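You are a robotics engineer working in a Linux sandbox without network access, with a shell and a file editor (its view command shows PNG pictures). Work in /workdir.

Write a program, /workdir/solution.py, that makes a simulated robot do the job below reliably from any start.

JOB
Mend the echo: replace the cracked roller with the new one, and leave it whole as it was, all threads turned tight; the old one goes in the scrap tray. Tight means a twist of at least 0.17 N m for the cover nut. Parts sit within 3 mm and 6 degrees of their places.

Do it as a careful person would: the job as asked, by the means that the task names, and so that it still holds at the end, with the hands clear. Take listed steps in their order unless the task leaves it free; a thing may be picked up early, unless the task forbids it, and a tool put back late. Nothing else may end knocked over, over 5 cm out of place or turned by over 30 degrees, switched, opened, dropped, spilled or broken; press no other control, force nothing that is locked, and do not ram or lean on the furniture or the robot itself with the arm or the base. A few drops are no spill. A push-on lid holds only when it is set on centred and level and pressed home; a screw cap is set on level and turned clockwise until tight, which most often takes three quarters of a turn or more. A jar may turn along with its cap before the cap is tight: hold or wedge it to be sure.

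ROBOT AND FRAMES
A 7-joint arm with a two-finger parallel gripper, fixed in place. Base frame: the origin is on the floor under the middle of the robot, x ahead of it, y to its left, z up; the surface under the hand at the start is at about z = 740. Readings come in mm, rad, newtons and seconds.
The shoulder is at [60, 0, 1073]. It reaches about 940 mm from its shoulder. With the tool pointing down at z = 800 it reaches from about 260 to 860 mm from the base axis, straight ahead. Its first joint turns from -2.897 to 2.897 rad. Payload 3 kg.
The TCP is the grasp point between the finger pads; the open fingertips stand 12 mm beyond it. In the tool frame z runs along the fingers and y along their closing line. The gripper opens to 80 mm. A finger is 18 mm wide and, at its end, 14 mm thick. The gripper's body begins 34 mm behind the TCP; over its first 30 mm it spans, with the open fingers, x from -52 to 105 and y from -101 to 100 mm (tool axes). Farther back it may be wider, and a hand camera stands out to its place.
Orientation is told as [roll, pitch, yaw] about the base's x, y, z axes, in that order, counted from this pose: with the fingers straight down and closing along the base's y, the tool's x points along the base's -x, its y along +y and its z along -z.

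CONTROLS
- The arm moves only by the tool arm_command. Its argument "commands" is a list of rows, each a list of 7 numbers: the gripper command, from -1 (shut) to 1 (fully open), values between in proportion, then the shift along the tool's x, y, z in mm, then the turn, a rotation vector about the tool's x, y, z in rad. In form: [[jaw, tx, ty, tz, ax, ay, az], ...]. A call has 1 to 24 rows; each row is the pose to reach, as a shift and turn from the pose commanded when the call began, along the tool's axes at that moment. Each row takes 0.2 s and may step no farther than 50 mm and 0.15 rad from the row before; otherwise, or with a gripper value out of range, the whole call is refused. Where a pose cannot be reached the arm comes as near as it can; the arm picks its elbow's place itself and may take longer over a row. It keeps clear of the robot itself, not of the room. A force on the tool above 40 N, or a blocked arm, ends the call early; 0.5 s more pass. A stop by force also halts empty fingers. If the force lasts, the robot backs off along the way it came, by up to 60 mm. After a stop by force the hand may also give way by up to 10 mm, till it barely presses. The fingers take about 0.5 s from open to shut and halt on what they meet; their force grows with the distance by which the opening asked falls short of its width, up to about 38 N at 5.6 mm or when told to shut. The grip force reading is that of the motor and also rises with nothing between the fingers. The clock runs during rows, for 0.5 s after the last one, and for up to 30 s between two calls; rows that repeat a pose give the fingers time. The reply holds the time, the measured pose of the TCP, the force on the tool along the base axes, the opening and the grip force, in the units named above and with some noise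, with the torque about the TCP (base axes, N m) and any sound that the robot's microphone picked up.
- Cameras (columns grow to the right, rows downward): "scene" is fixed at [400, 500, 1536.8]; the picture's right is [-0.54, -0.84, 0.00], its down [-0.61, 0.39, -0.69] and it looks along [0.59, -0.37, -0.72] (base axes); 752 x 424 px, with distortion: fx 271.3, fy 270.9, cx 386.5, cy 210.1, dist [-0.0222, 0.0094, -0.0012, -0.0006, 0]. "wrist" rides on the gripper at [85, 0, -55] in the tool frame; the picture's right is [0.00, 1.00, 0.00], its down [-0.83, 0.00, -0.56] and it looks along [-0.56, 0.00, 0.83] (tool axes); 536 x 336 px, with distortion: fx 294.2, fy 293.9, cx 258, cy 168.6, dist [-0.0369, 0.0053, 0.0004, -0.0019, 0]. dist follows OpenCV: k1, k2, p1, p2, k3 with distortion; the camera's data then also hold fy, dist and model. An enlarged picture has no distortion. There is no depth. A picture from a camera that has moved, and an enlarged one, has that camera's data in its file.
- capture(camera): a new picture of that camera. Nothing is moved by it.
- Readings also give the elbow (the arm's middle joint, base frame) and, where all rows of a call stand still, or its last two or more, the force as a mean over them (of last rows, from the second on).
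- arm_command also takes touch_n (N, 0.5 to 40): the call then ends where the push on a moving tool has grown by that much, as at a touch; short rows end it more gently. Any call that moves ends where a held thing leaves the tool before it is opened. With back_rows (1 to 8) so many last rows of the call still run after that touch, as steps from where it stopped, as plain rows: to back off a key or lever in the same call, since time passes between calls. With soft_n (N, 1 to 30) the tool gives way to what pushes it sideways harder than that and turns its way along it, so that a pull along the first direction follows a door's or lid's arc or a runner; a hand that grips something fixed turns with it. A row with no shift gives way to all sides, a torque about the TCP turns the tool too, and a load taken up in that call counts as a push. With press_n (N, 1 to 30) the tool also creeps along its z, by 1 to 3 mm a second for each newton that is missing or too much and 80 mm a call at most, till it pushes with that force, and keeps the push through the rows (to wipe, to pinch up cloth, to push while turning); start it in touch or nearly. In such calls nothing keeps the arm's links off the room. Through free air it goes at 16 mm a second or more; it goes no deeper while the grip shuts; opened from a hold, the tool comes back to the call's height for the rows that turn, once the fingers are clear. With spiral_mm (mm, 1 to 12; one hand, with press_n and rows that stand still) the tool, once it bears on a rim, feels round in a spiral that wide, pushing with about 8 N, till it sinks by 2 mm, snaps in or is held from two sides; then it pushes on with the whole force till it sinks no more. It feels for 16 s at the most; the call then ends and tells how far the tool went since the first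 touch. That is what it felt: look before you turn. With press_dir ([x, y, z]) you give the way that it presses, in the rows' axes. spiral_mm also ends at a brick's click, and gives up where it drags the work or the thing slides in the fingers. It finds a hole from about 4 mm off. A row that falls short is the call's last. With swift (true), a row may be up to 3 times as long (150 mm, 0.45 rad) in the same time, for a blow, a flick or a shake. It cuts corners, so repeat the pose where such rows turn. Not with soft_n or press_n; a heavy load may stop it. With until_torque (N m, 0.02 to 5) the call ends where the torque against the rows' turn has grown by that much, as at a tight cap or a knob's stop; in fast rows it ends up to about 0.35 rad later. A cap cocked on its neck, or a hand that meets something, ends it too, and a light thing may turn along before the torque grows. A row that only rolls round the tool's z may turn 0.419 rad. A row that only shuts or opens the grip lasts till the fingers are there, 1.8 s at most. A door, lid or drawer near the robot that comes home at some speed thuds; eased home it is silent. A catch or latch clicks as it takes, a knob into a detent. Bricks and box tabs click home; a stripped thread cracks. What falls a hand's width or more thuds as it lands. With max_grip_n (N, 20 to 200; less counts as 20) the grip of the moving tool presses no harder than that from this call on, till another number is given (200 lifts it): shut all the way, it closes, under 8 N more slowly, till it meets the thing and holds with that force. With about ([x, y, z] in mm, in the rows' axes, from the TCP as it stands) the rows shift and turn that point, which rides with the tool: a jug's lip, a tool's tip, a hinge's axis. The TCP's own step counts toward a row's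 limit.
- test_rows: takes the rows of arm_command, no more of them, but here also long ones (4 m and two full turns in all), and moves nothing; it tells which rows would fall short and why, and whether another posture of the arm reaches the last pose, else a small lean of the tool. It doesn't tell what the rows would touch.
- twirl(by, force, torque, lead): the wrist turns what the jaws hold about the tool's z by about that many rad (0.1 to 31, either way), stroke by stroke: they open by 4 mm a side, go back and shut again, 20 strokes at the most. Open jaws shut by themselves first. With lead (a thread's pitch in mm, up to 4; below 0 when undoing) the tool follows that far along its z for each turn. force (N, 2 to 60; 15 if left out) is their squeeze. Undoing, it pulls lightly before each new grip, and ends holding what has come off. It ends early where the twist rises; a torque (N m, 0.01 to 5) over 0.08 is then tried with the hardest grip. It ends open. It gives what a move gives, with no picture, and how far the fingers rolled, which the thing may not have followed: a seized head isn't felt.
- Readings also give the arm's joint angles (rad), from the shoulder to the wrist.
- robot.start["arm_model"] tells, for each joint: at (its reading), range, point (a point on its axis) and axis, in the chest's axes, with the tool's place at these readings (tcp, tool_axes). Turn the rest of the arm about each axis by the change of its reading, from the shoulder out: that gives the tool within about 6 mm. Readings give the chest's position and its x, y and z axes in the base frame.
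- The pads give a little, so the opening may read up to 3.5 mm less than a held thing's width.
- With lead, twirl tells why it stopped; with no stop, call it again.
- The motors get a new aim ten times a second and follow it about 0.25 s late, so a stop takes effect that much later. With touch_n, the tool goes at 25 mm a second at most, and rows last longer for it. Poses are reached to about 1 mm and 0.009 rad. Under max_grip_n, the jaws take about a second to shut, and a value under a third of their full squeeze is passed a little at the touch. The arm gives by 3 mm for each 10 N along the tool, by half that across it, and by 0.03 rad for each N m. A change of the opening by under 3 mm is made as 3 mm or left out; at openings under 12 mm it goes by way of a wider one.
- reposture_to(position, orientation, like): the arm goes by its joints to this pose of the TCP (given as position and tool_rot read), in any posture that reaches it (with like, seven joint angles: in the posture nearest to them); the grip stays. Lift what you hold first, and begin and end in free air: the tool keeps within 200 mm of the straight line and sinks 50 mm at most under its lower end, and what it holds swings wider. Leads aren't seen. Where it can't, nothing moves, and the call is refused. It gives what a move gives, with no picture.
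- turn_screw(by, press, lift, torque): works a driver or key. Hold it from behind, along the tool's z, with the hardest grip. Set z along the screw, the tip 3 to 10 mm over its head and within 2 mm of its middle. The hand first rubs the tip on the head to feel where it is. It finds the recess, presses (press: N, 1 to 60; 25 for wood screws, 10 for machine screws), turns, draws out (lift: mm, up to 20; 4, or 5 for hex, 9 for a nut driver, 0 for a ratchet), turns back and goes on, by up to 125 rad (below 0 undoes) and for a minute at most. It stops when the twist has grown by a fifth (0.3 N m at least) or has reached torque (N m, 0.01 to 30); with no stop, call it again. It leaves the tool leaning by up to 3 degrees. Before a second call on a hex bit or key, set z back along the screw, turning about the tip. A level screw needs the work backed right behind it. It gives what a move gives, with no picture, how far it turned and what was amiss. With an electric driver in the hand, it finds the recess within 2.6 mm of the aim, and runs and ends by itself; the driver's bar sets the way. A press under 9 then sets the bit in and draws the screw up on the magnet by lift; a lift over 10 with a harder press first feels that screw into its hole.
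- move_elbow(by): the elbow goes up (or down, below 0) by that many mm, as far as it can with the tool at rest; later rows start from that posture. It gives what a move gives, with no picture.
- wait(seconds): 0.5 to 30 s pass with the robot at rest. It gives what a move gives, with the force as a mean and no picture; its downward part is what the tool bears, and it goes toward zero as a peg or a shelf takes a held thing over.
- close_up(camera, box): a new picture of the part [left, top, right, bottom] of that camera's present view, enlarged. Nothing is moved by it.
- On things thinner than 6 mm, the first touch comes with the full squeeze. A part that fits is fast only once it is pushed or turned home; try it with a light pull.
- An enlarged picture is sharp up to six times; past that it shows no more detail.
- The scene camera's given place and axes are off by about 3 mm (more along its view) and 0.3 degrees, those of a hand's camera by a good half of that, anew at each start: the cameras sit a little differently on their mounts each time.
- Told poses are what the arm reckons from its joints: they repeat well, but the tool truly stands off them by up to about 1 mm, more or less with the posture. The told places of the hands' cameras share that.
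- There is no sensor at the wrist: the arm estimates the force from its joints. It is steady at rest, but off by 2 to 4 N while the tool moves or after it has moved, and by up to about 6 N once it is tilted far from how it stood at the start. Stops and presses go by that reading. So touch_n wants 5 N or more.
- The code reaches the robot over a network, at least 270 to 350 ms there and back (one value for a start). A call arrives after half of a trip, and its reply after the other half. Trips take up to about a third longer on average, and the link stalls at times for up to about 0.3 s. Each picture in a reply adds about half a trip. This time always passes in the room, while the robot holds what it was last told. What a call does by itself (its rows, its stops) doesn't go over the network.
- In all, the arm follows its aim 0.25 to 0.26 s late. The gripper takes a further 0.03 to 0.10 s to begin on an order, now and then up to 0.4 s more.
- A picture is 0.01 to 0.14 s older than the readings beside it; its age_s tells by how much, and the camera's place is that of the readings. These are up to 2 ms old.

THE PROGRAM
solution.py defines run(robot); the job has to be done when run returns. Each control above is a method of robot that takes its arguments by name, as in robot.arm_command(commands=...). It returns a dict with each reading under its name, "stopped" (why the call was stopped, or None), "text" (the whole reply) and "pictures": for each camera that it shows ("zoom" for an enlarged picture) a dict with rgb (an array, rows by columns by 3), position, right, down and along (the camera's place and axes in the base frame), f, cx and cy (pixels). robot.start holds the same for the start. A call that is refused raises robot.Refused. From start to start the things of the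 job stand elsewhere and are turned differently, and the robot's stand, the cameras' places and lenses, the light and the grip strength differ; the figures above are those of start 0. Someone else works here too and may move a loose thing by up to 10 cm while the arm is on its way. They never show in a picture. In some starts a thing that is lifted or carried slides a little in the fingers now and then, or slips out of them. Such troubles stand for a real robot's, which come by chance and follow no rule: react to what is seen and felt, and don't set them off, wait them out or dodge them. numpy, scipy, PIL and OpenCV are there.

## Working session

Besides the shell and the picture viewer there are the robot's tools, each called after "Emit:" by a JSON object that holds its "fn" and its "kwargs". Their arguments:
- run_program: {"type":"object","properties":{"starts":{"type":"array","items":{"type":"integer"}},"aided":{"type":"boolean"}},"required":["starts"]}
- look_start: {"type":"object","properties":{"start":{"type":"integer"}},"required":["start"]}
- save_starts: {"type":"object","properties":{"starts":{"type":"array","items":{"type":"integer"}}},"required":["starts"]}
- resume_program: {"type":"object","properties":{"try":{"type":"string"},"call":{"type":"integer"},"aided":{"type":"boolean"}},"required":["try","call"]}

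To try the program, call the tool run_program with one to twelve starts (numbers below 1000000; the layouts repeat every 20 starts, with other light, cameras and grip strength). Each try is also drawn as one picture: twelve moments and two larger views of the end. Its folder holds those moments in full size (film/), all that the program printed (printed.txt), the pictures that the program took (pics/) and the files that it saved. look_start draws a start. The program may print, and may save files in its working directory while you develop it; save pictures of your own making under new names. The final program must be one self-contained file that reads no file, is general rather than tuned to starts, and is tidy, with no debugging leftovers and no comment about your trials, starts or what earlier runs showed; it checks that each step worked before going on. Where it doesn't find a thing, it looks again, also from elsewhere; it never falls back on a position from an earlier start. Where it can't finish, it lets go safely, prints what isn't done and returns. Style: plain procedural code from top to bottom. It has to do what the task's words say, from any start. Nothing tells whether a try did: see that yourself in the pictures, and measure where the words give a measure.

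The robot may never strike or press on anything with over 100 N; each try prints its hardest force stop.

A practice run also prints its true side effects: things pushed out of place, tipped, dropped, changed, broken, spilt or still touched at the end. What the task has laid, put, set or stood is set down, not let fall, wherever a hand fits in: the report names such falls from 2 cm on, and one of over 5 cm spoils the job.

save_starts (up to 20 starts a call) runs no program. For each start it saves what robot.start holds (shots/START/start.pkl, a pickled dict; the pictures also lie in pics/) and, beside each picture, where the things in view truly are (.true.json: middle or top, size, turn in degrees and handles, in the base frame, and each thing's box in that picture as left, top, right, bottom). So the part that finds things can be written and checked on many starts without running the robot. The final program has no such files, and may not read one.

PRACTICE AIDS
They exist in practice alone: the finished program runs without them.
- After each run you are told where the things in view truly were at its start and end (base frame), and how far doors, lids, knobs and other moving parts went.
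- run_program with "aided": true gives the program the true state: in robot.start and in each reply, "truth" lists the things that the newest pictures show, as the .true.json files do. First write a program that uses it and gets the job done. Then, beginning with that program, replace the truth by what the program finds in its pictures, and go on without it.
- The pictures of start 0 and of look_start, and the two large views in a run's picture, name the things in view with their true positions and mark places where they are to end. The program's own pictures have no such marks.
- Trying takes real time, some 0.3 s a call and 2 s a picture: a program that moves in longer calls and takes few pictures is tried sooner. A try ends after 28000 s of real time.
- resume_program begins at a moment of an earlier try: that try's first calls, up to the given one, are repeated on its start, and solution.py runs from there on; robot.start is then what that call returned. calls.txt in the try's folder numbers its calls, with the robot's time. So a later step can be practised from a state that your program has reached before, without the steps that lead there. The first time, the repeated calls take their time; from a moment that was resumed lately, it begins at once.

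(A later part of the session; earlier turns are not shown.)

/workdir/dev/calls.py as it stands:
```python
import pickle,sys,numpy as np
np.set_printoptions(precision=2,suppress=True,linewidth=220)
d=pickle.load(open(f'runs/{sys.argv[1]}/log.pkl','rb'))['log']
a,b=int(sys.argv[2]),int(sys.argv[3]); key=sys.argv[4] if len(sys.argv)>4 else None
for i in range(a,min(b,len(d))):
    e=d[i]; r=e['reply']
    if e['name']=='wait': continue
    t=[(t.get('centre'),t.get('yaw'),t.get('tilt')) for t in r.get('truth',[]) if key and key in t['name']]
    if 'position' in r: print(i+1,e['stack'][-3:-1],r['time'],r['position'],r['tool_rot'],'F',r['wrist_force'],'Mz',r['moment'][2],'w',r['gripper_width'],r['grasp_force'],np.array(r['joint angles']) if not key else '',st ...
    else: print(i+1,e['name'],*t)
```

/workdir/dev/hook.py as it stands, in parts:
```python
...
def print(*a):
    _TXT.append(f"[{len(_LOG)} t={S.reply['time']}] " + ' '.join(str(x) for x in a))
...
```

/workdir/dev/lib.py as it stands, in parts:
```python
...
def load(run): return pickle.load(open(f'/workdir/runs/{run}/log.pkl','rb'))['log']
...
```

View /workdir/pics/a.png

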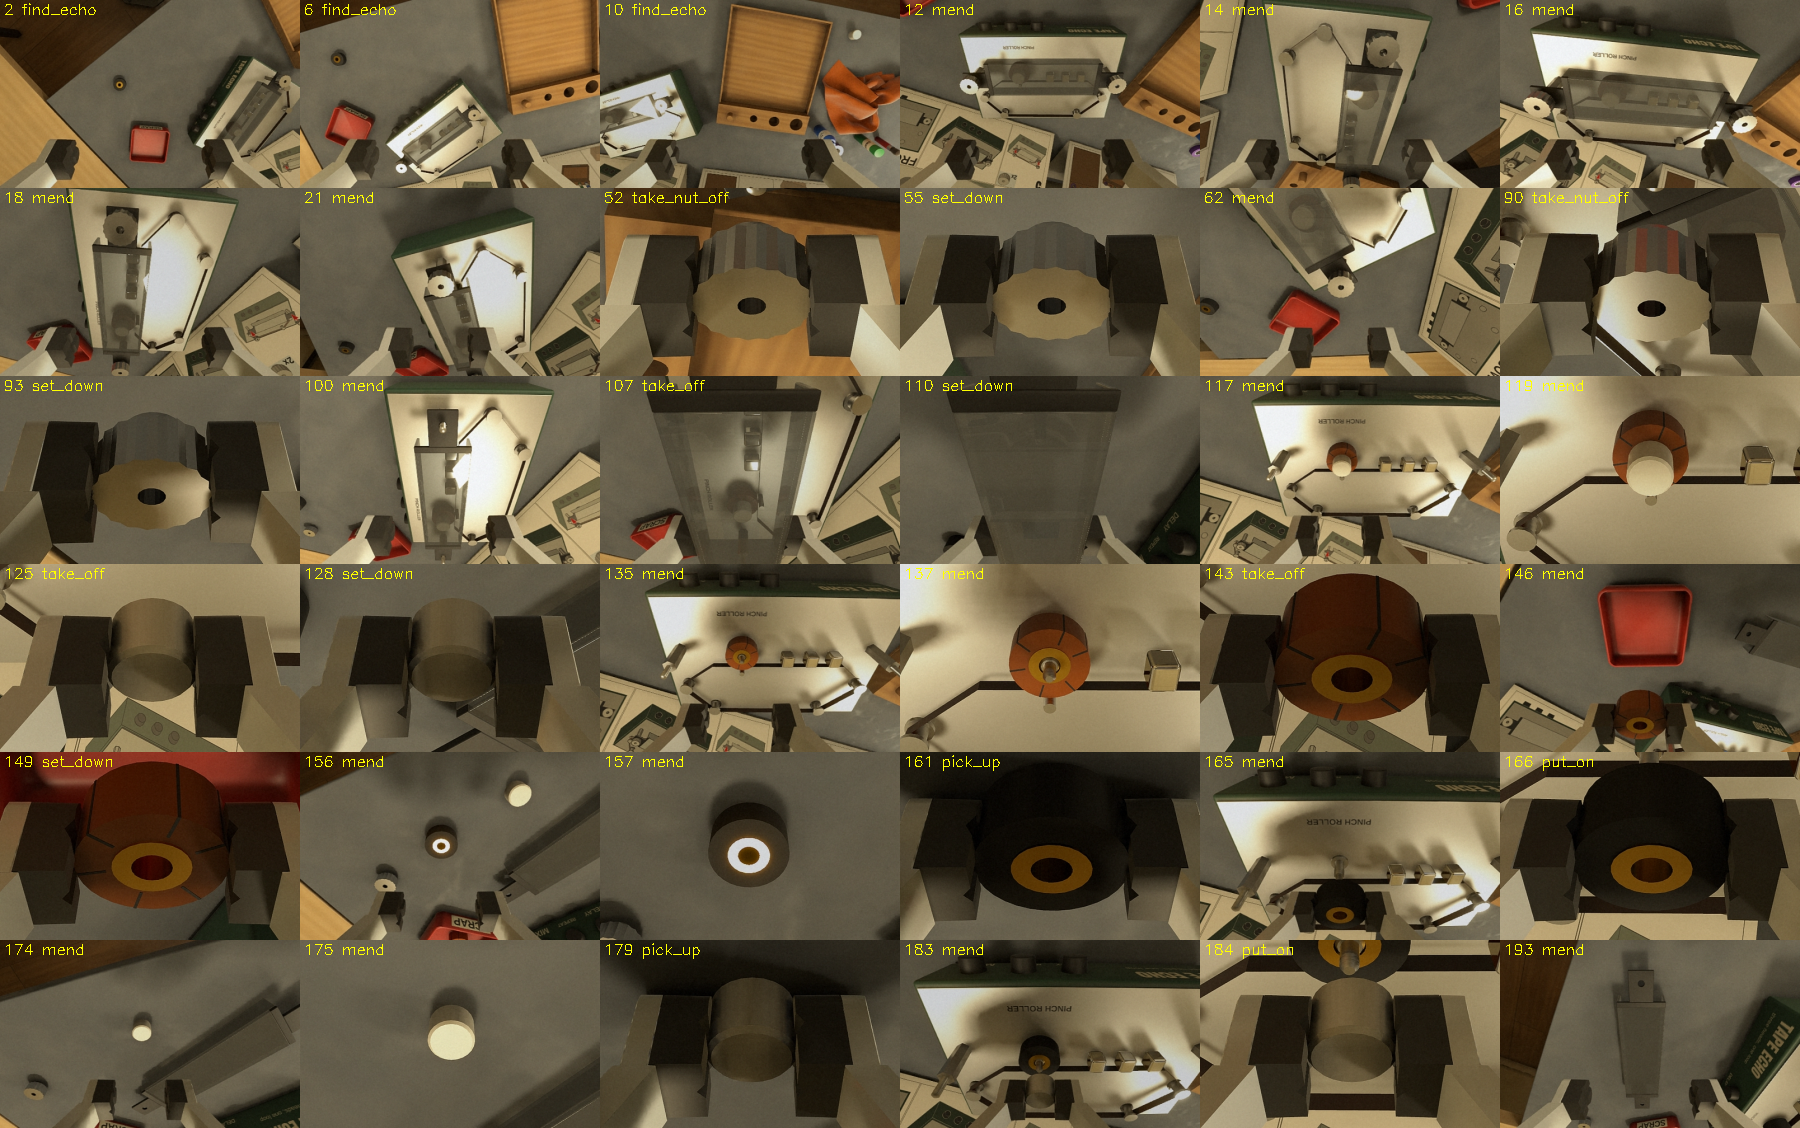

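```bash
cd /workdir; cat runs/017_start40/printed.txt | cut -c1-300 | tail -5; for s in 40 41 42 45 48 50 52; do echo $s; grep "  stroke" runs/017_start$s/log.txt | awk '{printf "%s:%s/%s/%s ", $4, substr($5,1,1), $6, $9}' | sed 's/]//g' | fold -w 230; echo; done; python3 dev/calls.py 017_start40 236 252 | cut -c1-170
```

```text
[299 t=634.6]   stroke 14 False 0.01 [-0.04, 0.19, 0.05] [-3.3, 0.0, -0.5]
40
1:T/3.15/0.1 2:F/2.0/0.1 3:T/3.15/-0.06 4:T/3.15/-0.01 5:F/1.54/0.04 6:T/3.15/-0.03 7:T/3.15/-0.04 8:T/3.14/0.04 9:F/2.05/-0.04 10:T/3.15/0.07 11:T/3.14/-0.1 12:T/3.14/-0.2 13:T/3.16/-0.08 14:F/0.88/-0.08 1:T/3.15/0.08 2:T/3.14/0.
04 3:T/3.14/-0.04 4:T/3.15/-0.16 5:F/1.36/-0.14 6:T/3.15/-0.14 7:T/3.16/-0.05 8:T/3.15/-0.06 9:T/3.15/0.24 10:T/3.15/-0.16 11:T/3.15/-0.07 12:T/3.15/0.02 13:T/3.14/-0.03 14:F/0.01/0.05 
41
1:T/3.14/0.1 2:F/0.78/0.23 3:T/3.14/0.11 4:T/3.15/0.13 5:F/0.45/0.21 6:T/3.14/0.07 7:F/1.05/0.24 8:F/0.32/0.2 9:T/3.15/0.06 10:T/3.15/-0.01 11:F/0.39/0.27 12:T/3.15/0.0 13:F/1.06/0.32 14:T/3.15/-0.04 1:F/1.36/0.32 2:T/3.15/0.17 3:
T/3.14/0.01 4:T/3.14/0.09 5:T/3.15/0.0 6:T/3.14/0.14 7:T/3.15/0.04 8:T/3.15/0.27 9:T/3.14/0.31 10:T/3.15/0.15 11:T/3.15/0.17 12:F/2.1/0.21 13:F/1.27/0.22 14:F/2.83/0.17 
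42
1:T/3.14/0.2 2:T/3.14/0.05 3:T/3.15/0.12 4:T/3.15/0.03 5:T/3.14/0.18 6:T/3.13/0.11 7:T/3.14/0.03 8:T/3.15/-0.07 9:T/3.14/0.06 10:T/3.15/-0.06 11:T/3.14/0.33 12:F/0.0/0.0 13:T/3.14/0.12 14:F/0.63/0.1 1:T/3.15/0.08 2:T/3.15/0.08 3:T
/3.15/0.09 4:T/3.15/0.03 5:T/3.15/0.0 6:T/3.15/0.13 7:T/3.15/0.07 8:T/3.14/-0.03 9:T/3.14/0.16 10:T/3.15/0.13 11:F/2.3/0.14 12:T/3.14/0.1 13:F/1.32/-0.01 14:F/0.68/0.01 
45
1:T/3.14/-0.03 2:T/3.15/0.03 3:T/3.14/-0.11 4:T/3.14/-0.14 5:T/3.15/0.04 6:T/3.14/-0.05 7:T/3.14/-0.02 8:T/3.14/-0.26 9:T/3.14/0.01 10:T/3.14/-0.03 11:T/3.14/-0.05 12:T/3.14/-0.08 13:F/0.43/-0.05 14:F/0.03/-0.15 1:T/3.14/-0.02 2:T
/3.15/-0.06 3:T/3.14/0.02 4:T/3.16/-0.08 5:T/3.15/0.0 6:T/3.15/-0.06 7:T/3.15/0.06 8:T/3.14/-0.08 9:T/3.14/-0.1 10:T/3.15/-0.13 11:T/3.15/-0.02 12:F/1.04/0.0 13:F/2.74/-0.07 14:F/0.17/0.2 
48
1:T/3.15/0.31 2:T/3.15/0.19 3:T/3.15/0.25 4:T/3.14/0.21 5:F/3.14/0.41 6:T/3.14/0.18 7:T/3.15/0.27 8:T/3.14/0.15 9:T/3.15/0.18 10:T/3.15/0.22 11:T/3.15/0.03 12:T/3.14/0.19 13:F/0.64/0.18 14:F/0.21/0.37 1:T/3.14/0.2 2:F/2.81/0.23 3:
T/3.14/0.26 4:T/3.14/0.26 5:T/3.15/0.19 6:F/0.95/0.23 7:T/3.14/0.26 8:T/3.14/0.21 9:F/1.14/0.03 10:T/3.15/0.2 11:T/3.15/0.21 12:F/0.94/0.25 13:T/3.15/0.35 14:T/3.14/0.13 
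50
1:T/3.14/0.07 2:T/3.14/0.05 3:T/3.15/0.05 4:T/3.14/-0.01 5:T/3.15/0.06 6:T/3.15/0.0 7:T/3.14/0.04 8:T/3.14/0.06 9:F/-0.0/-0.02 10:T/3.14/0.16 11:T/3.14/0.1 12:T/3.15/0.06 13:T/3.14/0.13 14:F/0.56/0.11 1:T/3.15/0.05 2:T/3.14/0.08 3
:T/3.14/0.06 4:T/3.14/0.04 5:T/3.14/-0.03 6:T/3.15/0.03 7:T/3.15/0.08 8:T/3.15/0.02 9:T/3.15/0.11 10:T/3.15/0.04 11:T/3.14/0.07 12:T/3.16/0.05 13:F/0.53/0.0 14:F/0.06/-0.05 
52
1:T/3.14/0.07 2:T/3.16/-0.05 3:T/3.15/0.13 4:T/3.14/0.03 5:T/3.15/0.04 6:T/3.15/0.06 7:T/3.15/-0.03 8:T/3.15/0.03 9:T/3.15/0.08 10:T/3.16/0.01 11:T/3.15/0.12 12:T/3.15/0.15 13:F/0.44/-0.13 14:F/0.1/0.17 1:T/3.14/-0.1 2:T/3.15/0.03
 3:F/0.24/0.02 4:T/3.15/0.06 5:T/3.14/0.0 6:T/3.15/-0.08 7:T/3.15/-0.04 8:T/3.15/0.0 9:T/3.15/0.02 10:T/3.15/-0.08 11:T/3.16/0.0 12:T/3.15/0.07 13:F/3.15/0.14 14:F/0.01/-0.03 
237 ['screw_on', 'stroke'] 473.7 [500.9, 337.1, 854.1] [0.0, -0.002, -0.627] F [-0.5, -2.5, -1.5] Mz -0.03 w 22.6 39.9 [ 0.72  0.36 -0.07  2.2   0.04  0.57  1.25]  
238 ['screw_on', 'swing_back'] 476.6 [500.0, 337.7, 853.7] [0.004, 0.002, 2.522] F [0.6, -0.7, -2.5] Mz 0.11 w 32.5 0.1 [ 0.19  0.41  0.46  2.19 -0.32  0.6  -1.65]  
239 ['screw_on', 'stroke'] 479.7 [500.8, 337.5, 853.6] [0.0, -0.002, -0.624] F [-0.3, -3.2, -1.5] Mz -0.04 w 22.6 39.6 [ 0.73  0.36 -0.07  2.2   0.04  0.57  1.25]  
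240 ['screw_on', 'swing_back'] 482.7 [500.2, 337.8, 853.1] [0.0, 0.003, 2.522] F [-1.5, 0.7, -1.2] Mz -0.1 w 32.5 0.0 [ 0.2   0.41  0.44  2.2  -0.31  0.59 -1.65]  
241 ['screw_on', 'stroke'] 487.0 [500.8, 337.4, 852.7] [-0.004, 0.002, -0.623] F [1.8, -2.8, -0.2] Mz 0.04 w 22.6 40.0 [ 0.73  0.37 -0.08  2.2   0.05  0.58  1.24]  
242 ['screw_on', 'swing_back'] 490.2 [499.9, 337.9, 852.6] [-0.003, 0.002, 2.524] F [1.2, -1.6, -1.8] Mz -0.08 w 31.6 0.0 [ 0.2   0.41  0.44  2.2  -0.31  0.59 -1.66]  
243 ['screw_on', 'stroke'] 492.9 [500.7, 337.7, 852.5] [-0.002, -0.003, 0.471] F [-0.5, -0.8, -0.7] Mz -0.04 w 22.6 39.9 [ 0.55  0.37  0.1   2.21 -0.07  0.57  0.23] stopp
244 ['screw_on', 'swing_back'] 495.6 [500.1, 338.2, 852.4] [0.004, 0.003, 2.529] F [-1.0, -1.5, -1.3] Mz 0.03 w 31.6 0.0 [ 0.18  0.41  0.46  2.19 -0.33  0.6  -1.64]  
245 ['screw_on', 'stroke'] 499.0 [500.8, 337.3, 852.1] [0.003, -0.003, -0.621] F [1.0, -3.3, 0.1] Mz 0.07 w 22.9 40.0 [ 0.72  0.37 -0.07  2.21  0.04  0.56  1.25]  
246 ['screw_on', 'swing_back'] 502.0 [500.3, 338.0, 851.9] [0.0, -0.003, 2.527] F [0.5, -0.1, 0.0] Mz 0.02 w 31.9 0.1 [ 0.18  0.41  0.46  2.2  -0.32  0.59 -1.66]  
247 ['screw_on', 'stroke'] 505.1 [500.8, 337.1, 852.0] [0.0, -0.005, -0.618] F [0.6, -3.6, -0.4] Mz -0.1 w 22.6 39.9 [ 0.73  0.37 -0.08  2.21  0.04  0.56  1.24]  
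248 ['screw_on', 'swing_back'] 508.0 [499.9, 338.0, 851.2] [-0.002, -0.002, 2.527] F [-0.3, -2.0, -1.0] Mz 0.0 w 31.6 0.1 [ 0.18  0.41  0.46  2.2  -0.32  0.59 -1.65]  
249 ['screw_on', 'stroke'] 511.2 [500.7, 337.1, 851.0] [0.002, 0.002, -0.618] F [1.4, -3.6, 0.2] Mz -0.2 w 22.6 39.8 [ 0.73  0.37 -0.07  2.2   0.05  0.56  1.23]  
250 ['screw_on', 'swing_back'] 514.2 [499.7, 337.8, 851.1] [0.0, 0.003, 2.532] F [0.3, -0.6, 0.6] Mz 0.0 w 31.6 0.1 [ 0.19  0.41  0.45  2.2  -0.33  0.59 -1.65]  
251 ['screw_on', 'stroke'] 517.3 [500.8, 337.3, 850.9] [-0.002, 0.001, -0.623] F [3.1, -2.9, -0.3] Mz -0.08 w 22.6 39.5 [ 0.73  0.37 -0.07  2.2   0.05  0.57  1.24]  
252 ['screw_on', 'swing_back'] 520.4 [500.3, 337.7, 851.0] [0.002, 0.0, 2.524] F [-0.1, -0.6, 0.6] Mz -0.14 w 32.5 0.1 [ 0.2   0.41  0.45  2.2  -0.32  0.59 -1.65]  
```

```bash
cd /workdir; python3 - <<'E'
import pickle,re,collections
c=collections.Counter()
for s in (40,44,46,49,51):
    for e in pickle.load(open(f'runs/017_start{s}/log.pkl','rb'))['log']:
        r=e['reply']
        if r.get('stopped'): c[re.sub(r'\d+','N',r['stopped'])]+=1
        if r.get('heard'): c[repr(r['heard'])]+=1
for k,v in c.items(): print(v,k)
E
grep -n "best_match" -A22 src_v1/c_parts.py | head -40
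```

```text
23 stopped in row N: the force on the tool changed by as much as was asked; the commanded pose now lies on the row's line, as far along as the tool got
2 'pop'
2 'snap'
3 stopped in row N: it sank and bears again, or is held from two sides; the commanded pose is now the measured one
6 stopped in row N: the torque grew by the amount asked; the commanded pose is now the measured one
5 stopped in row N: the held thing left the tool; the commanded pose is now the measured one
2 'thud'
129:def best_match(view, part, tops, all_axes, step):
130-    """The score, top and axes of the likeliest of all the given poses, which lie step apart."""
131-    tops = tops.reshape(-1, 3)
132-    tops = tops[shown(view, tops, project(view, tops))]
133-    if not len(tops):
134-        return 0.0, None, None
135-    scale = view.focal[0] / np.median(np.linalg.norm(tops - eye_of(view), axis=-1))
136-    slopes = gradient(view.grey, max(0.9, 0.45 * step * scale))
137-    best = 0.0, None, None
138-    for axes in all_axes:
139-        for some in np.array_split(tops, len(tops) // 3000 + 1):
140-            scores = edge_support(view, slopes, outline_of(part, some, axes, view))
141-            if scores.max() > best[0]:
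142-                best = scores.max(), some[np.argmax(scores)], axes
143-    return best
144-
145-
```

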